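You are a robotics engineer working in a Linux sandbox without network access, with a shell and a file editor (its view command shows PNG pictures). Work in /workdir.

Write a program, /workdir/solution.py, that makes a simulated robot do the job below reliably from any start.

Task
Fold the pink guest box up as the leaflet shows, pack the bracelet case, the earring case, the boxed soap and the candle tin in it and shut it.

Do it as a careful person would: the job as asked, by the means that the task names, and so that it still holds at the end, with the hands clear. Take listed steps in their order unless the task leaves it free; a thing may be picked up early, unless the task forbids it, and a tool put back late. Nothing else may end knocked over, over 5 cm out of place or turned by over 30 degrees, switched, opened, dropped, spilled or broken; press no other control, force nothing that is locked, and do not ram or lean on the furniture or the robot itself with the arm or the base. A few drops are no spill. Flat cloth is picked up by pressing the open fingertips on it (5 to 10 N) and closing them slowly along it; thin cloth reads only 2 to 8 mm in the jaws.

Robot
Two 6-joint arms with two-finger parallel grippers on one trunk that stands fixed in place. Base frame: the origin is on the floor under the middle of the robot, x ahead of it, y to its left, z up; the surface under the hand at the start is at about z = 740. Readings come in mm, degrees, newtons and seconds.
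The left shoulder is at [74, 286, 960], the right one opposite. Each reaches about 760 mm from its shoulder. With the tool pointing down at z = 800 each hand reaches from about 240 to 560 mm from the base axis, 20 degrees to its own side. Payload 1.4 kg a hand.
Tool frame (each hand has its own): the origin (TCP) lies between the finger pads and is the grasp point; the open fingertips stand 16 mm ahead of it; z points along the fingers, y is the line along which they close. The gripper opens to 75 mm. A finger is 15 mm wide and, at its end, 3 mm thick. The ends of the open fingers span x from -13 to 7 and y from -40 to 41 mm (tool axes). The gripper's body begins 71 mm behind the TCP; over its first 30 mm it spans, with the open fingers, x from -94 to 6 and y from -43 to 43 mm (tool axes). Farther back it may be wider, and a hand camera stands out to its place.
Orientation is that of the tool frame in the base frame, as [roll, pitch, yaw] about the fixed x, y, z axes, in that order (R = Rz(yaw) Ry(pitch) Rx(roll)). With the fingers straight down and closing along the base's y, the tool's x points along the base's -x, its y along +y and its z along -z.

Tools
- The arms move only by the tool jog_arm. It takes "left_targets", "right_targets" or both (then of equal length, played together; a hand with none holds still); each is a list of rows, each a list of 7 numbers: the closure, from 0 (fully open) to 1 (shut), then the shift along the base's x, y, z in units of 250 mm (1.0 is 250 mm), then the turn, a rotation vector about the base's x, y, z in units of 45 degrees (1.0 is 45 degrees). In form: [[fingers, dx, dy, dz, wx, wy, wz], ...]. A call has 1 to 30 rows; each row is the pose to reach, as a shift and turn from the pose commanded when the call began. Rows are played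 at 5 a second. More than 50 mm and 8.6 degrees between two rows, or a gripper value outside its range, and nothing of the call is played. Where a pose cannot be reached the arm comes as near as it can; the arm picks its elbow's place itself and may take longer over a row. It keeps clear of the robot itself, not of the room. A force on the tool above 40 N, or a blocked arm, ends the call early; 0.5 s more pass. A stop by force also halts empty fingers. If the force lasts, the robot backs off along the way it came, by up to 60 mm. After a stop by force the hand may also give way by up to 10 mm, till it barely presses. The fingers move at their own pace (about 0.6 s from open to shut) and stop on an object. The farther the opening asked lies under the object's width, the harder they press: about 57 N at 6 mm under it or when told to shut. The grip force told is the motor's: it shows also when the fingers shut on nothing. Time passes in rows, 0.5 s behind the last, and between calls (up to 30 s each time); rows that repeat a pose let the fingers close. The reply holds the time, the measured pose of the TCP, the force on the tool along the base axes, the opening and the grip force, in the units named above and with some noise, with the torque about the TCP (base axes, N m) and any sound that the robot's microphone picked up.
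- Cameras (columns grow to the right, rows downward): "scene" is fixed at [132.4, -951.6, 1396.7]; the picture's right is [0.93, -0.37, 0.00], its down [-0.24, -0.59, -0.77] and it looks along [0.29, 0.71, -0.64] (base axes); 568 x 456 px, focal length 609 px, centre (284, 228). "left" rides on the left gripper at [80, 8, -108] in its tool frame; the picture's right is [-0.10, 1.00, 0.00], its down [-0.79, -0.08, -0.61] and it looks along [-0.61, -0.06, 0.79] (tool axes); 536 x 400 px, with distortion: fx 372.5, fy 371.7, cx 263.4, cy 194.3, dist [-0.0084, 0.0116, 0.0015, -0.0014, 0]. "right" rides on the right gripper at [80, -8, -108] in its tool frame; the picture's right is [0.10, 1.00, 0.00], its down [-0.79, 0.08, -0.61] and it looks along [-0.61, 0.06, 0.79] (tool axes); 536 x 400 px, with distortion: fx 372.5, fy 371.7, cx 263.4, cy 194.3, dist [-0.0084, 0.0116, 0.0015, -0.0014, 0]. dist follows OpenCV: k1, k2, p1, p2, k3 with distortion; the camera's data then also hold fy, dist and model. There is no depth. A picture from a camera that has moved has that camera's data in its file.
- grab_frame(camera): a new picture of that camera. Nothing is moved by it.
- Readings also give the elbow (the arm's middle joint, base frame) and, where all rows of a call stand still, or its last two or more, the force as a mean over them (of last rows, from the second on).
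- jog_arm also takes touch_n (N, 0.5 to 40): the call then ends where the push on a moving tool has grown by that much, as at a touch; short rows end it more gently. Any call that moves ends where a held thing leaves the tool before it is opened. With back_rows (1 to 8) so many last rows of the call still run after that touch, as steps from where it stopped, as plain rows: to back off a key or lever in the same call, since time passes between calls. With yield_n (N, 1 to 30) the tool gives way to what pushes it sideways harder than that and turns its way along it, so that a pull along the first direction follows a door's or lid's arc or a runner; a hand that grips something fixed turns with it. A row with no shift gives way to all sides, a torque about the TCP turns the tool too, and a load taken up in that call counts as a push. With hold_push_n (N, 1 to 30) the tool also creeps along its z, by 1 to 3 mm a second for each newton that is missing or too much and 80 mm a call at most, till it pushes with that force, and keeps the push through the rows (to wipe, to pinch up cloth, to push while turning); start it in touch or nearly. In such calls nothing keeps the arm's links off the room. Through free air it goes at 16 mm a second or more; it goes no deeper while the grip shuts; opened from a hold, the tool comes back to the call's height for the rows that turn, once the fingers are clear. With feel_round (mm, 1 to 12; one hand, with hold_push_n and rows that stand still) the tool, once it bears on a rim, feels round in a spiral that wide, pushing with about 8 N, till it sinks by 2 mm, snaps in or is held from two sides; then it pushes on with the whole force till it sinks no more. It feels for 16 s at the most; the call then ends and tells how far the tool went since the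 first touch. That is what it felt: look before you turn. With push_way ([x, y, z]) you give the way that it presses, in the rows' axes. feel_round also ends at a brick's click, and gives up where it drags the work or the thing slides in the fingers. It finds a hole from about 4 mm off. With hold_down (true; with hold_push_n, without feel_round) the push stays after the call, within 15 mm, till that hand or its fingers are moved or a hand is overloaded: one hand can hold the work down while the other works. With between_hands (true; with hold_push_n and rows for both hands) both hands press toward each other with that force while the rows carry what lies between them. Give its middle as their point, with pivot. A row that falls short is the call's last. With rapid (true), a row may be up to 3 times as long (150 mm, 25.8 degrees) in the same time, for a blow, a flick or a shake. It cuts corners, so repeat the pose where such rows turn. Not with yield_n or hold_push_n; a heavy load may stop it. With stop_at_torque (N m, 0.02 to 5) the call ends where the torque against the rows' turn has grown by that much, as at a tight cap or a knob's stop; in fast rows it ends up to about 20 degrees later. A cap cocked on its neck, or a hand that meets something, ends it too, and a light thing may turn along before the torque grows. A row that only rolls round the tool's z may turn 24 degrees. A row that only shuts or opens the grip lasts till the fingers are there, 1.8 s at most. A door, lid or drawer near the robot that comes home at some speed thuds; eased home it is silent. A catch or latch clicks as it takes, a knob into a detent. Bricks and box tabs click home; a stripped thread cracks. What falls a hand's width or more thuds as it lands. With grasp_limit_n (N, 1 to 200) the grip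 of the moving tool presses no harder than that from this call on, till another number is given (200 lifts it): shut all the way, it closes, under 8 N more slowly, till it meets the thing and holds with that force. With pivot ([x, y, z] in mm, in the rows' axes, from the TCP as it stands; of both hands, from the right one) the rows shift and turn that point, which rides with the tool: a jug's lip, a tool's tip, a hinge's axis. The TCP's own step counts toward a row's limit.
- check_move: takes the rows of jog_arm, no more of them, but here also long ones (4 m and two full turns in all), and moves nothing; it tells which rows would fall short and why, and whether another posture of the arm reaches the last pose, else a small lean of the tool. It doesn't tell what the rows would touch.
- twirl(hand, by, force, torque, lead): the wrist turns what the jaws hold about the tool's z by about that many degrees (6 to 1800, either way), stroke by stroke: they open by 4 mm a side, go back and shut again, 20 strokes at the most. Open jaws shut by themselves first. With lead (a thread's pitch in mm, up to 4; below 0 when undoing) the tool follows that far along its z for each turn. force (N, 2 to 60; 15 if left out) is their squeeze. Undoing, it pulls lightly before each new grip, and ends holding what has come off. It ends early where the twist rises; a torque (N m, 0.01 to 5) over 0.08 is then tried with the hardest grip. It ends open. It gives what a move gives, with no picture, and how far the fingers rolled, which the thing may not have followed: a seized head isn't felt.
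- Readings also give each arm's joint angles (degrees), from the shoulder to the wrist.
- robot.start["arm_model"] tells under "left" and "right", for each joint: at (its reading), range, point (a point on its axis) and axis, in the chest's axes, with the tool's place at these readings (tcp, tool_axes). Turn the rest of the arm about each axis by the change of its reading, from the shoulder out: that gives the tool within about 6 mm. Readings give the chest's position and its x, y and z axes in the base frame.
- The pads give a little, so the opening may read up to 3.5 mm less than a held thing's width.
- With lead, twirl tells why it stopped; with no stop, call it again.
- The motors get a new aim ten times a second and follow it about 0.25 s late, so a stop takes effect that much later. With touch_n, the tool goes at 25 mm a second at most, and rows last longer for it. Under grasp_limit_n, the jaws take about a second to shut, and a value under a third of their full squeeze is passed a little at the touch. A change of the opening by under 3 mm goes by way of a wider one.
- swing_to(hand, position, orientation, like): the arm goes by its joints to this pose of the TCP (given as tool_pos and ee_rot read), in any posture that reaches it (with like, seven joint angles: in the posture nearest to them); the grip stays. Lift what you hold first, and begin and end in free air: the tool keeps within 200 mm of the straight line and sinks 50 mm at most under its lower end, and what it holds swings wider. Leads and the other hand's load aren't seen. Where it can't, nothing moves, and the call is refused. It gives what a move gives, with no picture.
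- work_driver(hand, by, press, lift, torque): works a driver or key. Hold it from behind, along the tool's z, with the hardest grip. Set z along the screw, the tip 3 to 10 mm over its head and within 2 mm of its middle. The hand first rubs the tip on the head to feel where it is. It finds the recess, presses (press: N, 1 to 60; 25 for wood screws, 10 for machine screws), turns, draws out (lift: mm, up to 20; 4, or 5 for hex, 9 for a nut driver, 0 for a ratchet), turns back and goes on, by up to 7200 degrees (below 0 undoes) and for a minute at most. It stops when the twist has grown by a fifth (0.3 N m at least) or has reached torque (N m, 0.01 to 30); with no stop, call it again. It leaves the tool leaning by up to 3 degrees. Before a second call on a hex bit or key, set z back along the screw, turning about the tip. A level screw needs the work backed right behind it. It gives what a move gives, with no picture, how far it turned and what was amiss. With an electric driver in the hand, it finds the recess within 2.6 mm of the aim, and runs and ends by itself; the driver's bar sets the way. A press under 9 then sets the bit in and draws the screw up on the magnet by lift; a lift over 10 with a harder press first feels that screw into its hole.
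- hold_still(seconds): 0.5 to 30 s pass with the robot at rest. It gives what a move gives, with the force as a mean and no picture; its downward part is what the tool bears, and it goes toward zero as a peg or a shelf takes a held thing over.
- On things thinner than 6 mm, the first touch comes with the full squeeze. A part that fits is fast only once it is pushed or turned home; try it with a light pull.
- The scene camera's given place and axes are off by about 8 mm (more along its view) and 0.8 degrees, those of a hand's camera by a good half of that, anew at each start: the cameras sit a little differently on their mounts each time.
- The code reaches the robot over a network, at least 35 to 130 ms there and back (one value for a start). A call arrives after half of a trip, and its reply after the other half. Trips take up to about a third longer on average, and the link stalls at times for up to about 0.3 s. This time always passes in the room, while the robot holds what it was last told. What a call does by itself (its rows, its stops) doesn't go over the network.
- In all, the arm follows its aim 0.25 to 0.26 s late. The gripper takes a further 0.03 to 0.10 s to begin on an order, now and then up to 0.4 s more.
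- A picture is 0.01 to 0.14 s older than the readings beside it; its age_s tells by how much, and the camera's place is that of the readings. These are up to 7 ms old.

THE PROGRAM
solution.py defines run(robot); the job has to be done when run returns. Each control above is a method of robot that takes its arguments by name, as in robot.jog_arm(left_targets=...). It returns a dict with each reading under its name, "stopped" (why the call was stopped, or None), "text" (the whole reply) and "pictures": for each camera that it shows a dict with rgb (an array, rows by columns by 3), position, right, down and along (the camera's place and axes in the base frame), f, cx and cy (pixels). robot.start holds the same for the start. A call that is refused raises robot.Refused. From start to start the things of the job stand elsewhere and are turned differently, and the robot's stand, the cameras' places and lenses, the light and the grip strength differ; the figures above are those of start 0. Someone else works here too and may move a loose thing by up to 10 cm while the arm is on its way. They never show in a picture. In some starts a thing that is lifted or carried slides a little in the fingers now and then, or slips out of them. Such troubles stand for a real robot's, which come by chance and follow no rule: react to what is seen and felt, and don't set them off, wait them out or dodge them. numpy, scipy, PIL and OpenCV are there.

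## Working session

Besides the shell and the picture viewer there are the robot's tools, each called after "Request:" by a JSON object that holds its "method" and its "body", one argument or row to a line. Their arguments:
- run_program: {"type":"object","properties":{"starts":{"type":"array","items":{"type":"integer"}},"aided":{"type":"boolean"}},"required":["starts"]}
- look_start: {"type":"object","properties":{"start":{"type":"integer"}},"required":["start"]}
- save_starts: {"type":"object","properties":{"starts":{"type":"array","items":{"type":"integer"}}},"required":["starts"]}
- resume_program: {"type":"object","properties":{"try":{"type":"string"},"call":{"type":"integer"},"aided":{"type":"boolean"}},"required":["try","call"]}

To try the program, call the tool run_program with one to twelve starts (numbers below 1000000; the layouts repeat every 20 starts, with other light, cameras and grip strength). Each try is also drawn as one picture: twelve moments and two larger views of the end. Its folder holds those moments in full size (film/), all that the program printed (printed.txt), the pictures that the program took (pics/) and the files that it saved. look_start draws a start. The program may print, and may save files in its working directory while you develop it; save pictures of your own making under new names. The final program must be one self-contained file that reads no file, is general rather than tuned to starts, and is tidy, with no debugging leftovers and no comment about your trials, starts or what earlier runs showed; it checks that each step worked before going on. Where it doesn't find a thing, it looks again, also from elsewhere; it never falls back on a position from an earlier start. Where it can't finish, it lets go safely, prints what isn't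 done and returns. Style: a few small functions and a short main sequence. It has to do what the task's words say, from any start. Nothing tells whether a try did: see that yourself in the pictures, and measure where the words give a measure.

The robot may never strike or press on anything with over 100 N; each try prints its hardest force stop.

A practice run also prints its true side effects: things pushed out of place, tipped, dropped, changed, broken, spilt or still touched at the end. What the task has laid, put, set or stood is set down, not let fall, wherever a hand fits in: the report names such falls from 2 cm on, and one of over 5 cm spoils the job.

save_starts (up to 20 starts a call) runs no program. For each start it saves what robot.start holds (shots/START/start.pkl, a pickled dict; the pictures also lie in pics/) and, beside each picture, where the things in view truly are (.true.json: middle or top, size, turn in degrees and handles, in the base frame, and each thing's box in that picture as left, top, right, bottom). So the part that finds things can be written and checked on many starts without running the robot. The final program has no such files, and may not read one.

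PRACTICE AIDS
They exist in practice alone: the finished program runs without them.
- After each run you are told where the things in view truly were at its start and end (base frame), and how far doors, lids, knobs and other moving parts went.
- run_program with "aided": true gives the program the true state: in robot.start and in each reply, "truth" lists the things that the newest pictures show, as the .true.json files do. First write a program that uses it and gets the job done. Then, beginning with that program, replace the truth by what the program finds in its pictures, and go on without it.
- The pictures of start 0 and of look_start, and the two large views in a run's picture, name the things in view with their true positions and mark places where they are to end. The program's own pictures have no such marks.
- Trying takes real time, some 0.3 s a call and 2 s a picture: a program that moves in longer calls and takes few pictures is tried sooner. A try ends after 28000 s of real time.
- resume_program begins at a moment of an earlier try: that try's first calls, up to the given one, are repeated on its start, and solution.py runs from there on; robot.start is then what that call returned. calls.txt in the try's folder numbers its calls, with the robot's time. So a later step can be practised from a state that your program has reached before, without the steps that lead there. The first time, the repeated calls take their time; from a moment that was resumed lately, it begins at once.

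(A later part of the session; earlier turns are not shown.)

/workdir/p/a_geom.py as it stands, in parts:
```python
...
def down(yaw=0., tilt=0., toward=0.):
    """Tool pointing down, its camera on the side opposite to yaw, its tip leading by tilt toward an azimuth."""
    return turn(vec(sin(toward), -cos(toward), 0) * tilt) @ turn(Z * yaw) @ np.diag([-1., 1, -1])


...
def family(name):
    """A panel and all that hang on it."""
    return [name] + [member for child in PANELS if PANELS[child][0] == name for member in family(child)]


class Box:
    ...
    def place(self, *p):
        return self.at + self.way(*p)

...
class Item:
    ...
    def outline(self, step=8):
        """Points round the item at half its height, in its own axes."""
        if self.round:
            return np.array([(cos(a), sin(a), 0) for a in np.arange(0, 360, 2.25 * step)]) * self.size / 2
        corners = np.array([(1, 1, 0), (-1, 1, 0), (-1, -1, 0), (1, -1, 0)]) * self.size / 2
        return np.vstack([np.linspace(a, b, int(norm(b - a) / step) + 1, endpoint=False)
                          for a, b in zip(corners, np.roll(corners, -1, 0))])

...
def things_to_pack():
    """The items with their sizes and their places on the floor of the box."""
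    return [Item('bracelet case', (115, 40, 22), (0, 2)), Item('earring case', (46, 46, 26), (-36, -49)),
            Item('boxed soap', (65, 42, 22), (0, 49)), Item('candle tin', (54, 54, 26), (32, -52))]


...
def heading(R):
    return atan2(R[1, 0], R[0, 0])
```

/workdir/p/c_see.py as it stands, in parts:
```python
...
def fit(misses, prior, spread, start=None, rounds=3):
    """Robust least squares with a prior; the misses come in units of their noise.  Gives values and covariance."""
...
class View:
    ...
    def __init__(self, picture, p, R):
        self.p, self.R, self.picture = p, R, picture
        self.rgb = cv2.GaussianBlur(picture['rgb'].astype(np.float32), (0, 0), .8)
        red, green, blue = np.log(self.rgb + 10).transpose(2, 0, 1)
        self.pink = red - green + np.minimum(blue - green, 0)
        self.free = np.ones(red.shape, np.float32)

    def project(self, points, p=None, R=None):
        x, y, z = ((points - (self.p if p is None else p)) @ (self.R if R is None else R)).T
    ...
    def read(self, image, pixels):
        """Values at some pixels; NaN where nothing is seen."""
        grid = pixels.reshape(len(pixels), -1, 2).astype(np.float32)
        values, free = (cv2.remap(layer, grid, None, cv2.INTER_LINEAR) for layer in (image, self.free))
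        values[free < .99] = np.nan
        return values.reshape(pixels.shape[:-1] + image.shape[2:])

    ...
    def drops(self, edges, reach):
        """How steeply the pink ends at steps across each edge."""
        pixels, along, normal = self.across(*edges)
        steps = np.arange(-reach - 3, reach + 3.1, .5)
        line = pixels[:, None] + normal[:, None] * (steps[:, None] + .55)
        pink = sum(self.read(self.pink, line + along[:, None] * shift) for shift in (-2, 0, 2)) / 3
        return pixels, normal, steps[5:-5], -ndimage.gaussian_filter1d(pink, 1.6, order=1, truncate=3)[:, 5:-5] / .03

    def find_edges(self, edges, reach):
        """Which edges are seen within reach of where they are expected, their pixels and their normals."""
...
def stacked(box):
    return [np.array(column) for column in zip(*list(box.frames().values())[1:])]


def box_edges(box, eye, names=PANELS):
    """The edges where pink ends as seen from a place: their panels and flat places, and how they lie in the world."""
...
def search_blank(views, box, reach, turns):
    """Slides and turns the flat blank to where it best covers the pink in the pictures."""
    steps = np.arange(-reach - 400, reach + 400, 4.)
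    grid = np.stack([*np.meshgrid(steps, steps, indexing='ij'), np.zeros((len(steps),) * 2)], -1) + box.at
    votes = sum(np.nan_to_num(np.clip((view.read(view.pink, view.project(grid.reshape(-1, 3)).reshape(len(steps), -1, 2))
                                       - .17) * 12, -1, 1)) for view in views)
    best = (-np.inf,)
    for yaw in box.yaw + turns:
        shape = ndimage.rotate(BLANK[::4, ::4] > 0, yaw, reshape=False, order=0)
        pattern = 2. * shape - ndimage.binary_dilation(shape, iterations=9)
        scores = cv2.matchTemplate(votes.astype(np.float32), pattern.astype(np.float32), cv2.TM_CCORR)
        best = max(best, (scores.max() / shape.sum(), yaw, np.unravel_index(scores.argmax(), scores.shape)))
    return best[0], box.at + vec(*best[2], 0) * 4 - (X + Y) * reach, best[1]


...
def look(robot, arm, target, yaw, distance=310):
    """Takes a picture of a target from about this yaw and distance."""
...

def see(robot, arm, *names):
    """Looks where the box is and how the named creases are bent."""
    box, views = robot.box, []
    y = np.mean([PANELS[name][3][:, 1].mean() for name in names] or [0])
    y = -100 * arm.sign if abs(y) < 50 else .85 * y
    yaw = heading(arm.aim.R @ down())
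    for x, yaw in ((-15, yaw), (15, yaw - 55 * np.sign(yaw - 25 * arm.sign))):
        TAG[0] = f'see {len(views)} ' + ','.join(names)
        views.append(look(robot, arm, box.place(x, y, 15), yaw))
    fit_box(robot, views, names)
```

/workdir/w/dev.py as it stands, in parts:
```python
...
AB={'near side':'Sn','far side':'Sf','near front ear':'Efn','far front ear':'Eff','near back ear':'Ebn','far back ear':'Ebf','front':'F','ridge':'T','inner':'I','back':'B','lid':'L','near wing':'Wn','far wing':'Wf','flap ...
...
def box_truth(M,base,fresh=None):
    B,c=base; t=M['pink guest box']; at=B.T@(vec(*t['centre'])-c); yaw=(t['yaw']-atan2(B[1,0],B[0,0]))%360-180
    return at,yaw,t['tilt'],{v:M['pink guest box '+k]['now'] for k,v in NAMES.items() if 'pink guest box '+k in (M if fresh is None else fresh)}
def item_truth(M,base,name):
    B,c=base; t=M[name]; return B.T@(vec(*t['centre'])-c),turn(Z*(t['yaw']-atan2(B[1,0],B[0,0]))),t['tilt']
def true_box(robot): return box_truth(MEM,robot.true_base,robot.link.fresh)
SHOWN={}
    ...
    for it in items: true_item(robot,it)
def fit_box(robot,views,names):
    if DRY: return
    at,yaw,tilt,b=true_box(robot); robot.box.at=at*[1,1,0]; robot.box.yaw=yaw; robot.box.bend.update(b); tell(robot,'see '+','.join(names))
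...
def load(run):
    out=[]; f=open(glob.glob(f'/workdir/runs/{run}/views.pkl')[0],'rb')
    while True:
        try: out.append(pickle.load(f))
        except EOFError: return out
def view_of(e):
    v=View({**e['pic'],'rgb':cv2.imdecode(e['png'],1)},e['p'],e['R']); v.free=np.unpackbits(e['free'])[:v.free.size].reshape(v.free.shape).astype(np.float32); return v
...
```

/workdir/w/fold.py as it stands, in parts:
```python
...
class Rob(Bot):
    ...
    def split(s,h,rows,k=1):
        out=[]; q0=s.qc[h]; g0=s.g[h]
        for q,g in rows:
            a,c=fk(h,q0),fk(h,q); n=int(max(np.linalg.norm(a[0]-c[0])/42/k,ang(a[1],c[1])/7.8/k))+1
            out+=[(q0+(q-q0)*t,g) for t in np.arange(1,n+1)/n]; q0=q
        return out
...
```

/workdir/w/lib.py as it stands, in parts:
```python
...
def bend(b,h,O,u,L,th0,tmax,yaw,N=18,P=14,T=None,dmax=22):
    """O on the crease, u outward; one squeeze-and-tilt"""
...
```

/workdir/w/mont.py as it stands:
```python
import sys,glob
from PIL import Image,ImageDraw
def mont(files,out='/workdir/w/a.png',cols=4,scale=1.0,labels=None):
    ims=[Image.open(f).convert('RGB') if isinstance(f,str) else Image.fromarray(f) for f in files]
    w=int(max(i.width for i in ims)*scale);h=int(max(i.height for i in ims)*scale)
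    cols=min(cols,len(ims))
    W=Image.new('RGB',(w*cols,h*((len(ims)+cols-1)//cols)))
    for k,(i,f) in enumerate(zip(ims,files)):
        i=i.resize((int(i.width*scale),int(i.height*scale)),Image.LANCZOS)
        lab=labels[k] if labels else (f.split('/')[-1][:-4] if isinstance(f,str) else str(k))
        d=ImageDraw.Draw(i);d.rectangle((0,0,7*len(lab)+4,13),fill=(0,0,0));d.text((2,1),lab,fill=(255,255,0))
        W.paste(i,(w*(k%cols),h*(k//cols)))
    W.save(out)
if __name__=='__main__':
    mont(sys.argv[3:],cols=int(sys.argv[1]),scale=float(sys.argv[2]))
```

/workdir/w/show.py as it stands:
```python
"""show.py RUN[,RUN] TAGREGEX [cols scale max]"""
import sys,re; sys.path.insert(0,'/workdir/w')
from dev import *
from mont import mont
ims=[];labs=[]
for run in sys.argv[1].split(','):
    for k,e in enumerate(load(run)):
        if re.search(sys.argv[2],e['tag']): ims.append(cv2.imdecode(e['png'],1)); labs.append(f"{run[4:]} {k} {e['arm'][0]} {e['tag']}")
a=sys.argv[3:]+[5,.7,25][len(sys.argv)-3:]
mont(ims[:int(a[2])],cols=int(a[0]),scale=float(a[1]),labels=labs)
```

View /workdir/w/a.png

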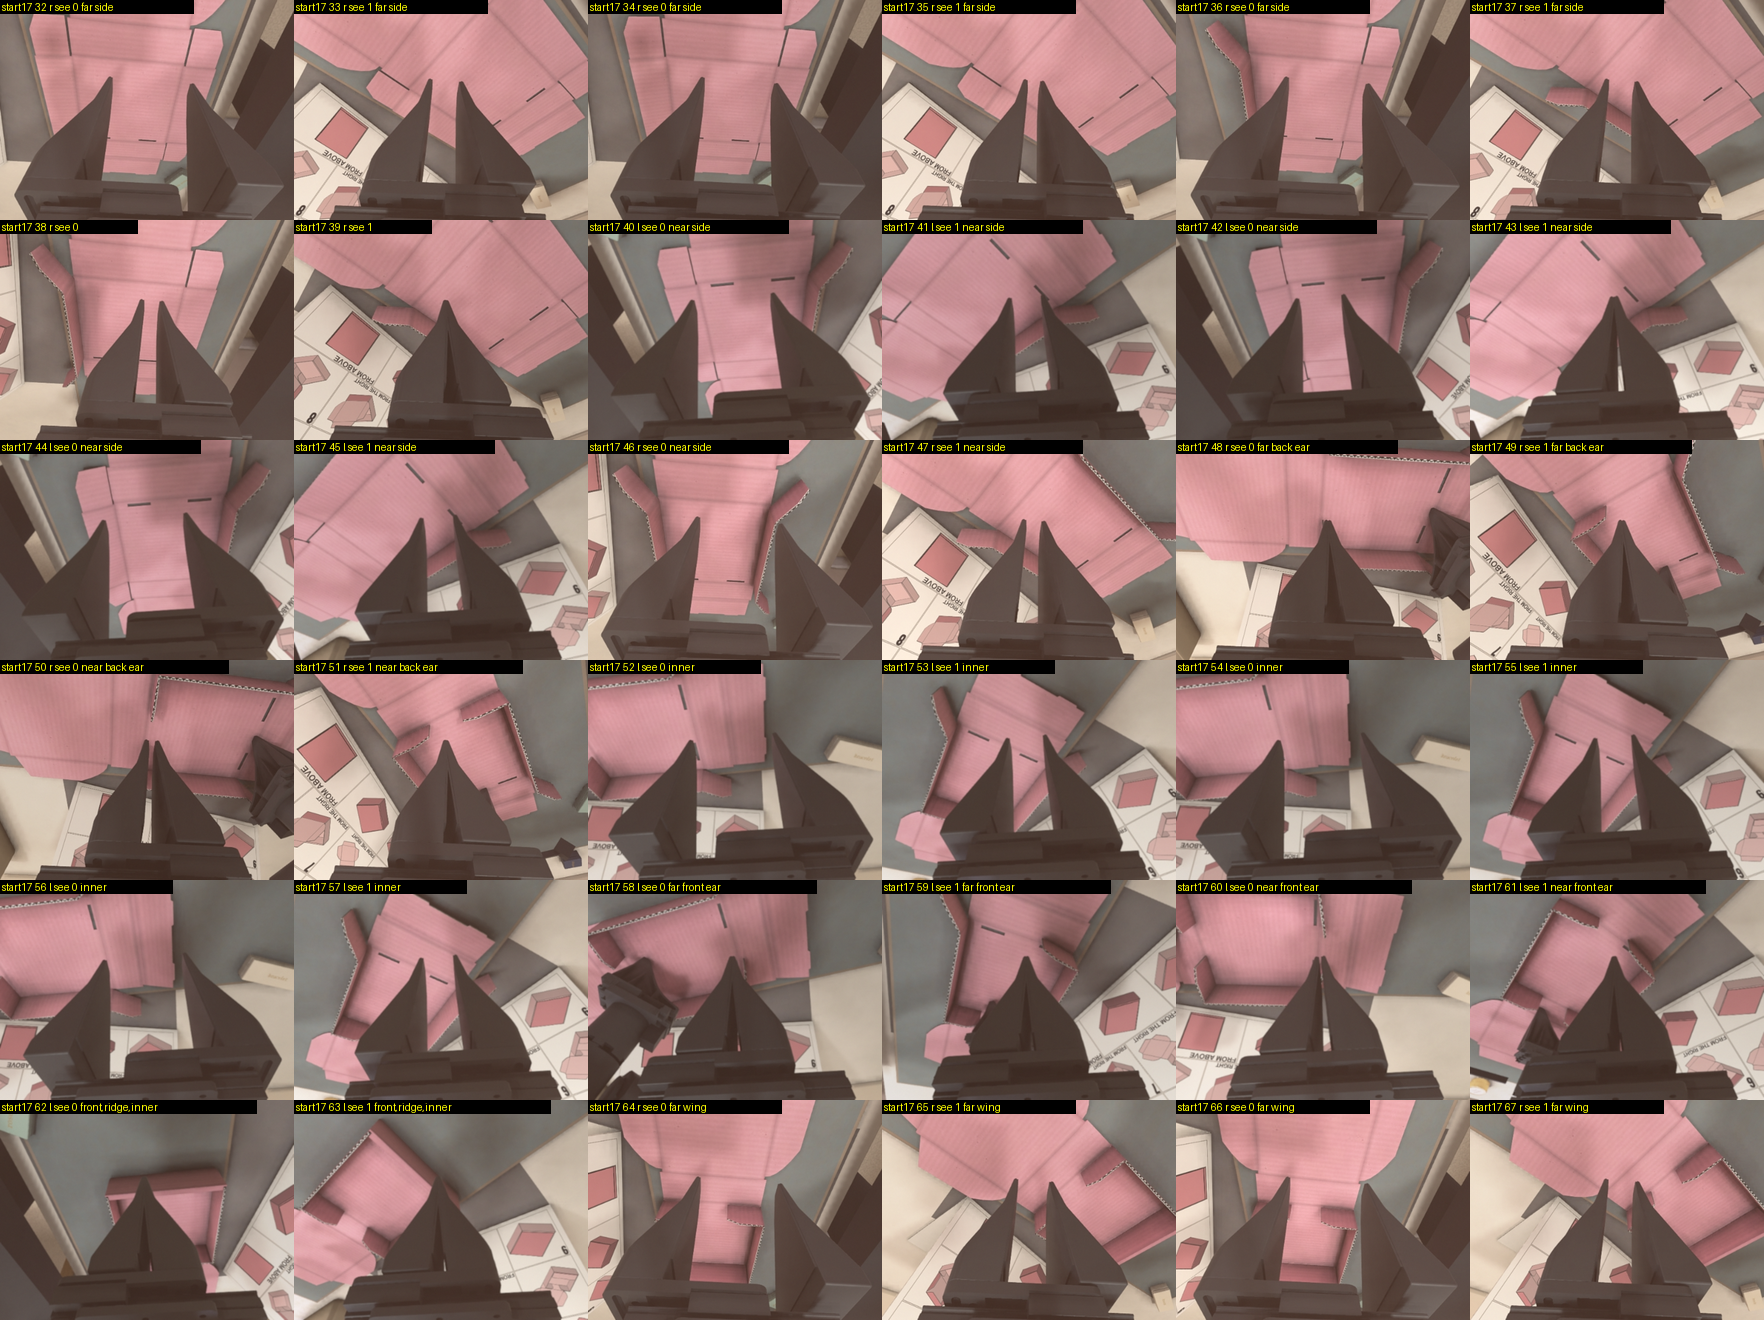

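```bash
cd /workdir; python3 - <<'E'
s=open('p/c_see.py').read()
s=s.replace("""        self.free = np.ones(red.shape, np.float32)

""","""        self.votes = np.clip((self.pink - .17) * 12, -1, 1)
        self.free = np.ones(red.shape, np.float32)

""")
s=s.replace("""    votes = sum(np.nan_to_num(np.clip((view.read(view.pink, view.project(grid.reshape(-1, 3)).reshape(len(steps), -1, 2))
                                       - .17) * 12, -1, 1)) for view in views)
""","""    votes = sum(np.nan_to_num(view.read(view.votes, view.project(grid.reshape(-1, 3)).reshape(len(steps), -1, 2)))
                for view in views)
""")
a=s.index("def see(robot")
s=s[:a]+'''def cover(view, box):
    """How well the box covers the pink in a picture, in pixels."""
    shape = np.zeros(view.pink.shape, np.uint8)
    for R, t, panel in zip(*stacked(box), PANELS.values()):
        corners = view.project((panel[3] - Z * CARD / 2) @ R.T + t)
        cv2.fillPoly(shape, [np.round(corners * 8).astype(np.int32)], 1, shift=3)
    return float((view.votes * view.free)[shape > 0].sum())


def edge_votes(view, box, names):
    """For each edge point of some panels, whether the pink ends there: from -1 to 1, and 0 if it is not in sight."""
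    edges = box_edges(box, view.p, names)[2]
    return np.nan_to_num(np.clip(view.drops(edges, 2)[3].max(1) - .8, -.6, 1)) if len(edges[0]) else np.zeros(0)


def fit_box(box, views, names):
    """Moves the box and bends the named creases to fit some pictures; gives the share of its edges that then fit,
    and how uncertain the bends are."""
    def put(x):
        box.at, box.yaw = vec(*x[:2], 0), x[2]
        box.bend.update(zip(names, x[3:]))
        return box

    def score(x, moving=()):
        put(x)
        return sum(cover(view, box) / 30 + edge_votes(view, box, moving).sum() for view in views)

    guess = x = vec(*box.at[:2], box.yaw, *(box.bend[name] for name in names))
    for step in (24, 8, 3):
        for _ in range(8):
            ways = [x] + [x + np.r_[way, np.zeros(len(names))] * step * sign for sign in (1, -1)
                          for way in (X, Y, Z / 4, np.r_[box.way(-1, 0, 0)[:2], .25])]
            x = max(ways, key=score)
            if x is ways[0]:
                break
        for k, name in enumerate(names, 3):
            least, most = (-70, 125) if 'ear' in name else (0, 125)
            ways = [np.r_[x[:k], bend, x[k + 1:]] for bend in np.arange(least, most, 2.5 if step < 5 else 5)]
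            x = max(ways, key=lambda x: score(x, family(name) * (step < 5)) - abs(x[k] - guess[k]) / 15)

    for reach in (8, 5, 3, 3):
        sights = []
        for view in views:
            panel, flat, edges = box_edges(put(x), view.p)
            found, pixels, normals = view.find_edges(edges, reach)
            sights.append((view, panel[found], flat[found], pixels, normals))

        def misses(x):
            Rs, ts = stacked(put(x))
            return np.concatenate([((view.project(np.einsum('kij,kj->ki', Rs[panel], flat) + ts[panel]) - pixels) * normals).sum(1)
                                   for view, panel, flat, pixels, normals in sights] + [[0]]) / .7

        x, covariance = fit(misses, x, np.r_[8, 8, 3, [10] * len(names)])
    votes = np.concatenate([edge_votes(view, put(x), PANELS) for view in views])
    return (votes > 0).sum() / ((votes != 0).sum() + 12), np.sqrt(np.diag(covariance))


def see(robot, arm, *names):
    """Looks where the box is and how the named creases are bent."""
    box, views = robot.box, []
    y = np.mean([PANELS[name][3][:, 1].mean() for name in names] or [0])
    y = -100 * arm.sign if abs(y) < 50 else .85 * y
    yaw = heading(arm.aim.R @ down())
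    for x, yaw in ((-15, yaw), (15, yaw - 55 * np.sign(yaw - 25 * arm.sign))):
        TAG[0] = f'see {len(views)} ' + ','.join(names)
        views.append(look(robot, arm, box.place(x, y, 15), yaw))
    fit_box(robot, views, names)
'''
open('p/c_see.py','w').write(s)
s=open('w/dev.py').read()
s=s.replace("def fit_box(robot,views,names):","def true_fit_box(robot,views,names):")
open('w/dev.py','w').write(s)
E
cat > w/tb.py <<'E'
"""test fit_box on recorded views: tb.py RUN [index]"""
import sys,time; sys.path.insert(0,'/workdir/w')
from dev import *
from mont import mont
def draw(v,box,ims):
    im=v.picture['rgb'].copy(); im[v.free<.5]//=2; im=cv2.resize(im,None,fx=2,fy=2,interpolation=cv2.INTER_CUBIC)
    e=box_edges(box,v.p)[2]; vo=edge_votes(v,box,PANELS)
    for p,o in zip(v.project(e[0]),vo): cv2.circle(im,tuple(np.round(p*2+.5).astype(int)),2,(0,255,0) if o>0 else (255,0,0) if o<0 else (0,0,255),-1)
    ims.append(im)
if __name__=='__main__':
  E=load(sys.argv[1]); only=set(map(int,sys.argv[2:])); ims=[]
  for k,e in enumerate(E):
    if not e['tag'].startswith('see 0') or (only and k not in only): continue
    n=1
    while k+n<len(E) and E[k+n]['tag'].startswith(f'see {n}'): n+=1
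    es=E[k:k+n]; names=[n for n in e['tag'][6:].split(',') if n]
    if names and 'side' in names[0] and len(names)==1: names=family(names[0])
    if 'ridge' in names: names=['front']
    box=Box(); box.at,box.yaw,b=e['box']; box.bend.update(b); views=[view_of(x) for x in es]; t0=time.time()
    if box.bend['front']<45: box.bend['inner']+=box.bend['ridge']; box.bend['ridge']=0
    q,sd=fit_box(box,views,names)
    at,yaw,tilt,tb=box_truth(es[-1]['truth'],e['true_base'],set().union(*(x['fresh'] for x in es)))
    if 'inner' in tb and tb.get('front',0)<45: tb['inner']+=tb.get('ridge',0)
    print(k,f'q {q:.2f} d',(box.at-at)[:2],f'{box.yaw-yaw:.1f} sd',sd[:3].round(2).tolist(),' '.join(f'{AB[n]} {box.bend[n]:.0f}/{tb.get(n,np.nan):.0f}({s:.1f})' for n,s in zip(names,sd[3:])),f'{time.time()-t0:.1f}s')
    if only:
        for v in views: draw(v,box,ims)
  if ims: mont(ims,cols=2,scale=.8)
E
python3 w/tb.py 045_start17
```

```text
32 q 0.86 d [0.5 2.1] 0.0 sd [0.07, 0.1, 0.03] Sf 10/10(0.4) Eff 0/nan(10.0) Ebf -0/0(0.6) 6.3s
34 q 0.84 d [0.6 1.6] 0.2 sd [0.08, 0.11, 0.03] Sf 34/20(1.0) Eff 0/nan(10.0) Ebf -5/0(1.0) 6.3s
36 q 0.88 d [0.7 1.9] 0.1 sd [0.06, 0.1, 0.03] Sf 92/nan(0.2) Eff 0/-37(10.0) Ebf -37/-37(0.2) 4.9s
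38 q 0.86 d [0.8 1.7] -0.0 sd [0.06, 0.09, 0.03]  0.7s
40 q 0.68 d [ 1.9 -0.5] 0.2 sd [0.08, 0.08, 0.04] Sn 6/nan(0.8) Efn -3/0(1.0) Ebn 2/0(10.0) 6.2s
42 q 0.68 d [-0.1  0.4] -0.3 sd [0.1, 0.07, 0.04] Sn 21/nan(0.6) Efn -3/0(0.9) Ebn 12/0(10.0) 6.4s
44 q 0.70 d [ 1.7 -0.9] 0.1 sd [0.14, 0.08, 0.05] Sn 22/nan(0.6) Efn -1/0(0.8) Ebn 10/0(10.0) 6.2s
46 q 0.72 d [-0.3  1.8] 0.7 sd [0.08, 0.09, 0.03] Sn 92/91(0.1) Efn -34/-37(0.5) Ebn -39/-37(0.2) 6.3s
48 q 0.88 d [1.3 0.2] 0.5 sd [0.04, 0.08, 0.02] Ebf 90/90(0.3) 2.5s
50 q 0.88 d [0.  0.1] 0.7 sd [0.04, 0.08, 0.02] Ebn 91/90(0.2) 2.5s
52 q 0.78 d [1.4 1.5] 0.6 sd [0.05, 0.08, 0.02] I 2/3(0.4) 2.0s
54 q 0.70 d [1.  1.8] 0.5 sd [0.05, 0.1, 0.02] I 16/15(0.3) 1.8s
56 q 0.74 d [0.2 0.5] 0.1 sd [0.05, 0.11, 0.02] I 24/22(0.2) 1.8s
58 q 0.81 d [0.4 0.6] 0.2 sd [0.04, 0.07, 0.02] Eff 79/79(0.3) 2.7s
60 q 0.82 d [0.5 1.4] 0.4 sd [0.04, 0.06, 0.02] Efn 79/80(0.2) 2.6s
62 q 0.37 d [2.2 1. ] 1.6 sd [0.06, 0.09, 0.05] F 91/90(0.5) 2.3s
64 q 0.69 d [4.5 1.2] -0.2 sd [0.09, 0.12, 0.03] Wf 9/nan(0.4) 2.2s
66 q 0.85 d [2.1 0.6] 0.4 sd [0.07, 0.11, 0.03] Wf 24/22(0.9) 2.4s
68 q 0.74 d [3.7 0.6] -0.7 sd [0.09, 0.12, 0.03] Wf 97/96(0.2) 1.9s
70 q 0.85 d [1.2 0.8] -0.6 sd [0.06, 0.13, 0.03] Wn 2/5(0.6) 2.5s
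72 q 0.72 d [2.2 1. ] -0.6 sd [0.1, 0.12, 0.03] Wn 15/21(1.3) 2.8s
74 q 0.88 d [1.5 0.8] 0.1 sd [0.14, 0.09, 0.04] Wn 96/96(0.1) 2.5s
76 q 0.73 d [-0.1  0.5] 0.4 sd [0.12, 0.11, 0.03] P 14/11(0.5) 1.7s
78 q 0.75 d [-0.6 -1.2] 0.3 sd [0.12, 0.13, 0.03] P 25/20(0.3) 1.6s
80 q 0.77 d [-0.9 -1.7] 0.2 sd [0.11, 0.08, 0.03] P 74/70(0.1) 1.5s
82 q 0.83 d [1.7 0.7] -0.9 sd [0.05, 0.09, 0.02] B 30/29(0.3) L 0/-1(0.4) 3.6s
101 q 0.53 d [1.6 1.2] 0.0 sd [0.04, 0.08, 0.02]  0.6s
103 q 0.54 d [ 0.4 -7.2] 0.1 sd [0.08, 0.09, 0.05] B 92/88(0.1) L 177/94(4.1) 3.7s
```

```bash
cd /workdir; python3 w/tb.py 045_start17 34 62 68 103
```

```text
34 q 0.84 d [0.6 1.6] 0.2 sd [0.08, 0.11, 0.03] Sf 34/20(1.0) Eff 0/nan(10.0) Ebf -5/0(1.0) 5.2s
62 q 0.37 d [2.2 1. ] 1.6 sd [0.06, 0.09, 0.05] F 91/90(0.5) 1.9s
68 q 0.74 d [3.7 0.6] -0.7 sd [0.09, 0.12, 0.03] Wf 97/96(0.2) 2.0s
103 q 0.54 d [ 0.4 -7.2] 0.1 sd [0.08, 0.09, 0.05] B 92/88(0.1) L 177/94(4.1) 3.9s
```

View /workdir/w/a.png

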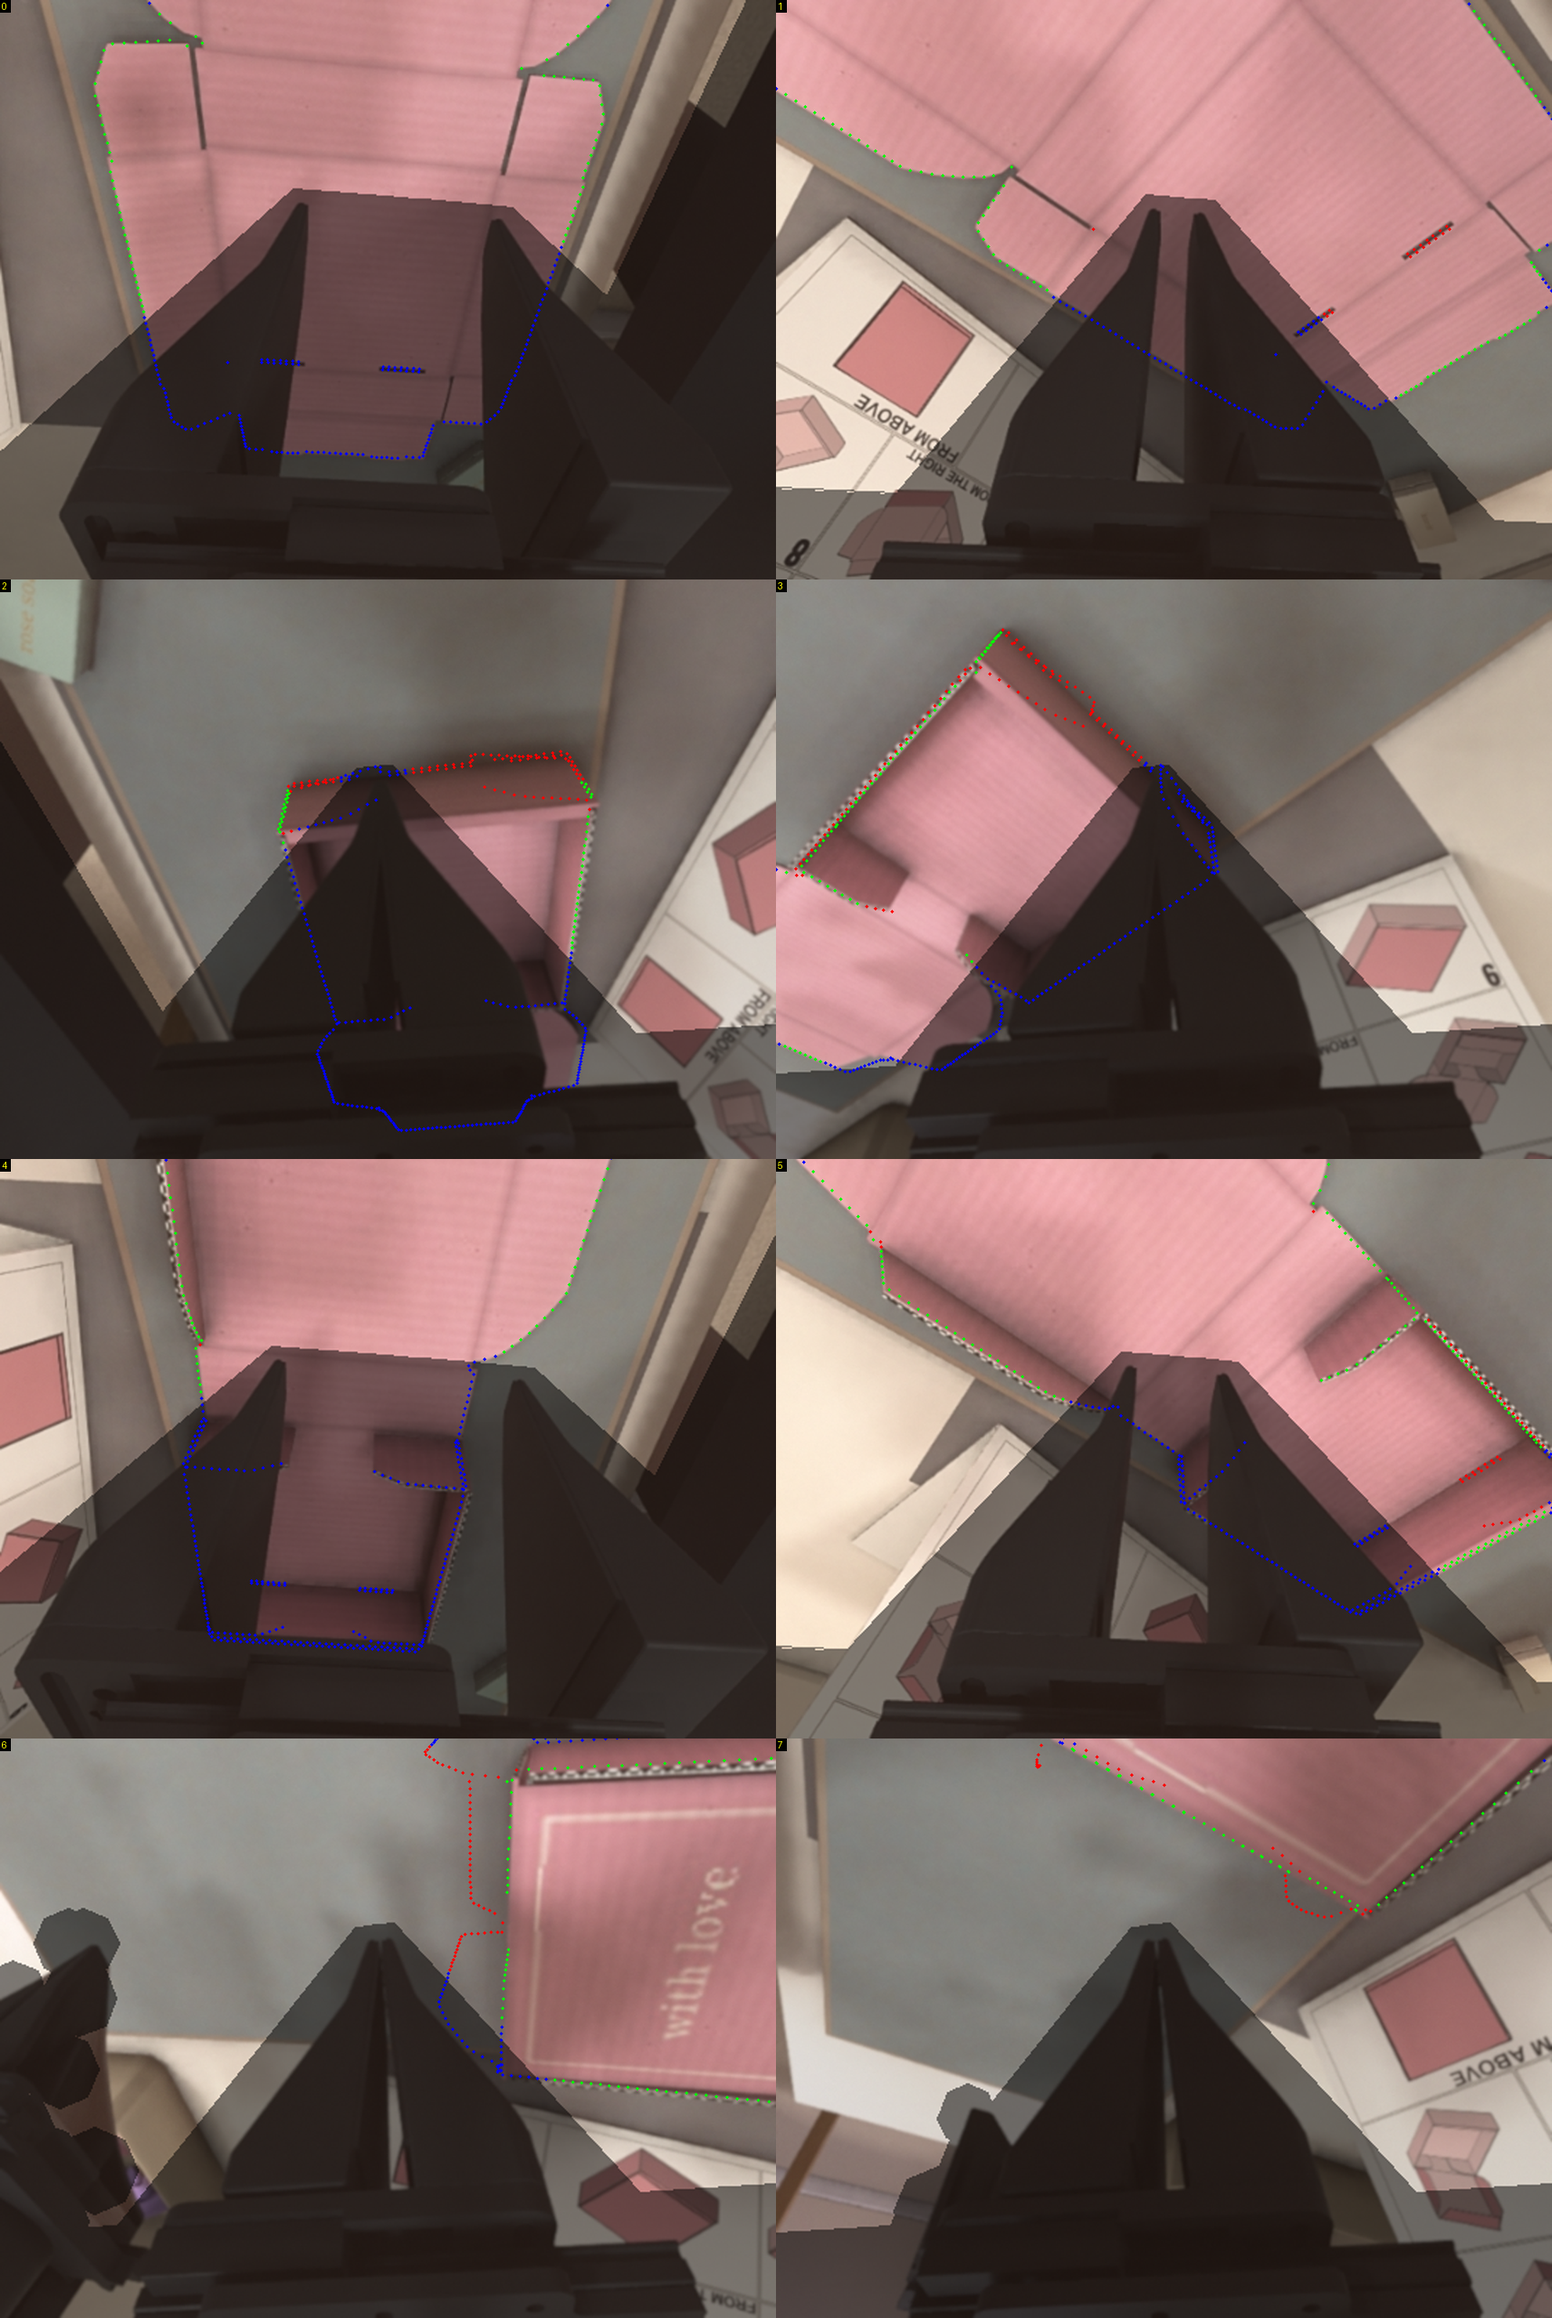

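```bash
cd /workdir; python3 w/show.py 045_start17,045_start11,045_start2,045_start19 'survey' 6 .55 24; cp w/a.png w/b.png; python3 w/show.py 045_start17,045_start0,045_start8,045_start19 'pick|held|put' 6 .55 30
```

```text
(no output)
```

View /workdir/w/b.png

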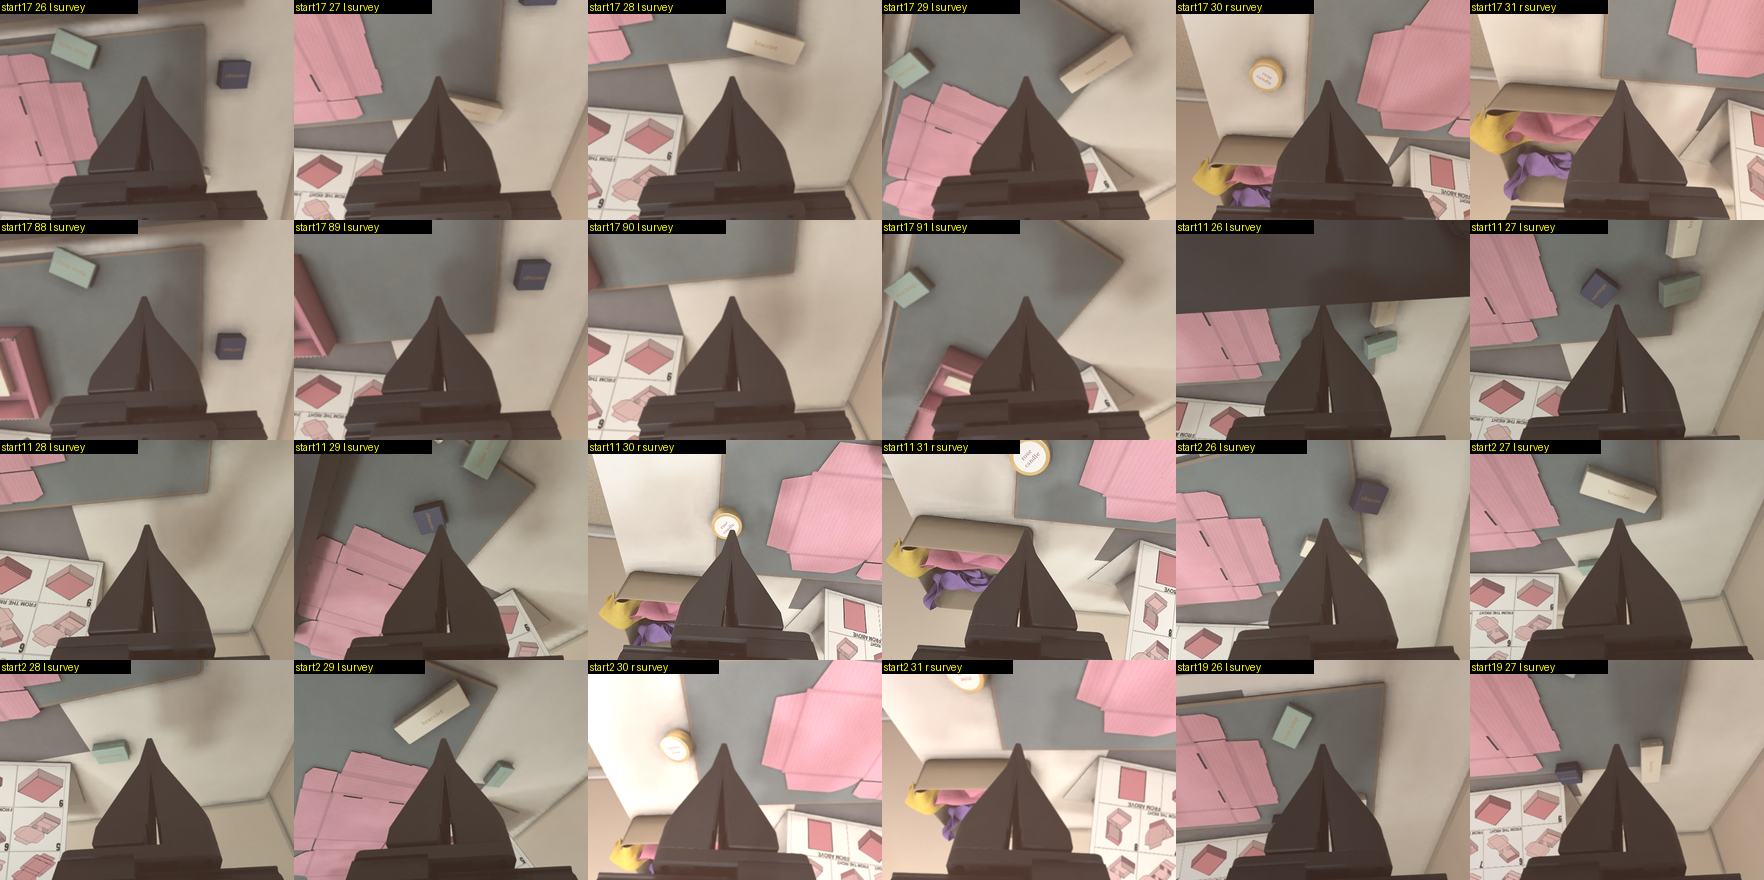

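View /workdir/w/a.png

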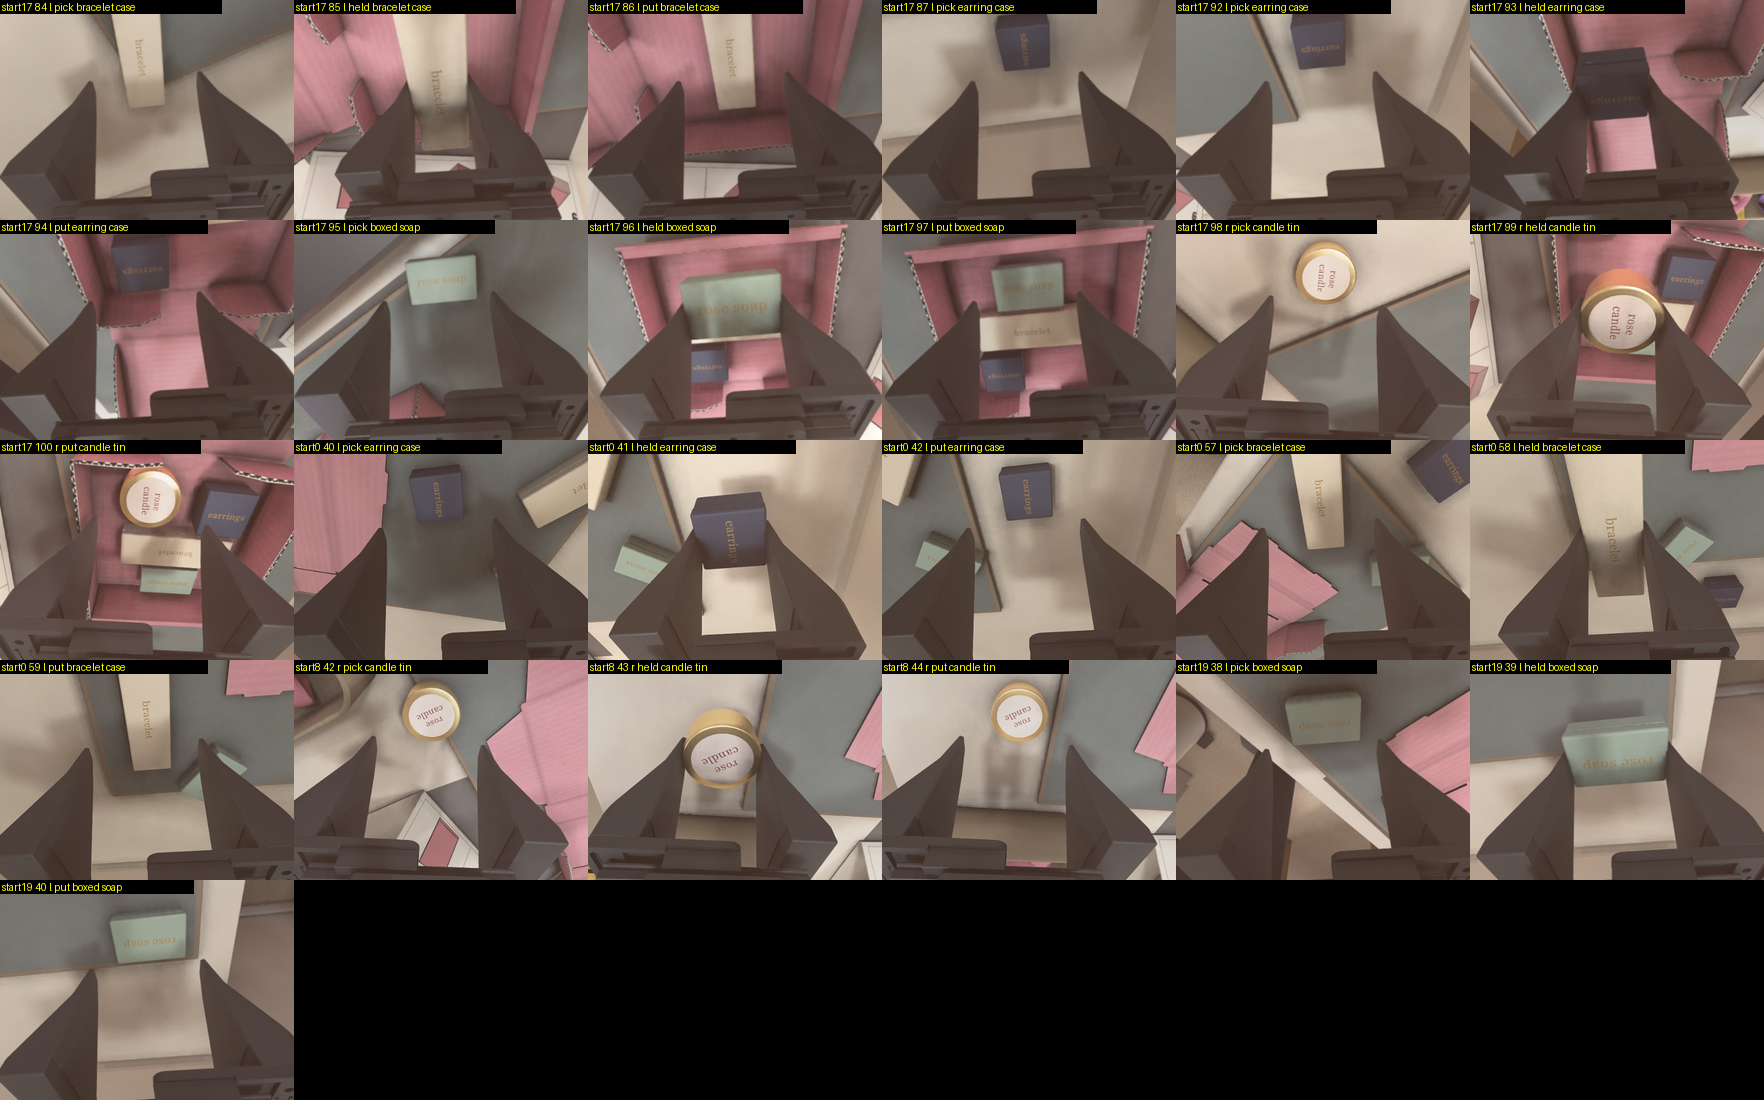

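```bash
cd /workdir; cat > w/tc.py <<'E'
import sys,time; sys.path.insert(0,'/workdir/w')
from dev import *
np.set_printoptions(precision=2)
for run in ['044_start0','044_start2']+['045_start%d'%n for n in (17,0,11,2,19,8)]:
    acc={}
    for e in load(run):
        if not (e['tag'].startswith(('survey','pick')) or 'survey' in e['tag']) or e['true_base'] is None: continue
        v=view_of(e); L=np.log(v.rgb+4); f=np.dstack([L[...,0]-L[...,1],L[...,2]-L[...,1],L[...,1]])
        def samp(P):
            x=v.read(f,v.project(P)[:,None])[:,0]; x=x[np.isfinite(x[:,0])]; return np.median(x,0) if len(x)>4 else None
        s=1 if e['arm']=='left' else -1
        g=np.array([(x,y,0.) for x in range(-140,141,14) for y in range(0,200,14)])
        board=samp(g*[1,s,1]+[0,215 if s>0 else -300,-3]-([0,0,0])) if s>0 else samp(np.array([(x,y,-3.) for x in range(-145,146,10) for y in range(-450,-370,10)]))
        if board is None: continue
        out={'board':board,'table':samp(np.array([(x,y*s-22,-12.) for x in range(-140,141,14) for y in range(460,520,10)])),'pink':samp(np.array([(x,y*s-100*(s<0),0.) for x in range(-70,71,10) for y in range(100,195,10)]))}
        for it in things_to_pack():
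            if it.name in e['fresh']:
                at,R,t=item_truth(e['truth'],e['true_base'],it.name)
                out[it.name[:4]]=samp((it.outline(4)*(.88 if it.round else .7)+Z*it.size[2]/2)@R.T+at)
        for k,x in out.items():
            if x is not None: acc.setdefault((e['arm'][0],k),[]).append(x-(0 if k=='board' else board))
    for a in 'lr': print(run[4:],a,' | '.join(f'{k[1]} {np.median(x,0)}' for k,x in acc.items() if k[0]==a))
E
python3 w/tc.py
```

```text
start0 l board [ 0.05 -0.08  4.76] | table [ 0.04 -0.04  0.45] | pink [0.28 0.09 0.26] | brac [ 0.04 -0.05  0.6 ] | earr [ 0.02  0.16 -0.2 ] | boxe [-0.04 -0.06  0.14]
start0 r board [ 0.01 -0.04  5.1 ] | table [ 0.01 -0.02  0.44] | pink [0.3  0.07 0.1 ] | cand [ 0.12 -0.27  0.28]
start2 l board [ 0.04 -0.06  4.85] | table [ 0.   -0.02  0.38] | pink [0.25 0.09 0.22] | earr [ 0.02  0.16 -0.32] | brac [ 0.04 -0.05  0.36] | boxe [-0.11 -0.04  0.41]
start2 r board [ 0.02 -0.02  5.13] | table [ 0.03 -0.02  0.16] | pink [0.28 0.07 0.15] | cand [ 0.02 -0.11  0.39]
start17 l board [ 0.02 -0.05  4.85] | table [ 0.05 -0.04  0.31] | pink [0.04 0.01 0.04] | earr [ 0.07  0.15 -0.38] | boxe [-0.09 -0.04  0.4 ] | brac [ 0.08 -0.09  0.31]
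start17 r board [ 0.03 -0.06  4.88] | table [ 0.06 -0.04  0.39] | pink [0.29 0.07 0.15] | cand [ 0.15 -0.25  0.21]
start0 l board [ 0.05 -0.07  4.81] | table [ 0.04 -0.04  0.43] | pink [0.28 0.08 0.21] | brac [ 0.03 -0.07  0.49] | earr [ 0.02  0.16 -0.24] | boxe [-0.04 -0.07  0.13]
start0 r board [ 0.01 -0.05  5.05] | table [ 0.01 -0.03  0.47] | pink [0.3  0.07 0.14] | cand [ 0.13 -0.3   0.33]
start11 l board [ 0.   -0.06  4.7 ] | table [ 0.07 -0.06  0.27] | pink [0.29 0.08 0.26] | boxe [-0.04 -0.08  0.13] | brac [ 0.06 -0.08  0.46] | earr [ 0.03  0.16 -0.23]
start11 r board [-0.   -0.03  4.96] | table [ 0.05 -0.03  0.42] | pink [0.28 0.08 0.26] | cand [ 0.14 -0.26  0.33]
start2 l board [ 0.02 -0.06  4.89] | table [ 0.04 -0.03  0.29] | pink [0.27 0.09 0.18] | earr [ 0.12  0.1  -0.56] | brac [ 0.04 -0.05  0.46] | boxe [-0.11 -0.03  0.28]
start2 r board [ 0.02 -0.03  5.09] | table [ 0.04 -0.03  0.18] | pink [0.3  0.07 0.12] | cand [ 0.1  -0.18  0.32]
start19 l board [ 0.04 -0.06  4.76] | table [ 0.05 -0.04  0.43] | pink [0.28 0.08 0.26] | boxe [-0.08 -0.04  0.41] | brac [ 0.06 -0.07  0.5 ] | earr [ 0.03  0.18 -0.27]
start19 r board [ 0.04 -0.06  4.94] | table [ 0.03 -0.03  0.48] | pink [0.3  0.07 0.12] | cand [ 0.14 -0.3   0.36]
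start8 l board [ 0.01 -0.05  4.8 ] | table [ 0.05 -0.05  0.24] | pink [0.29 0.08 0.21] | brac [ 0.08 -0.09  0.34] | earr [ 0.02  0.15 -0.2 ] | boxe [-0.04 -0.08  0.1 ]
start8 r board [ 0.   -0.03  4.85] | table [ 0.05 -0.04  0.39] | pink [0.29 0.07 0.18] | cand [ 0.16 -0.29  0.28]
```

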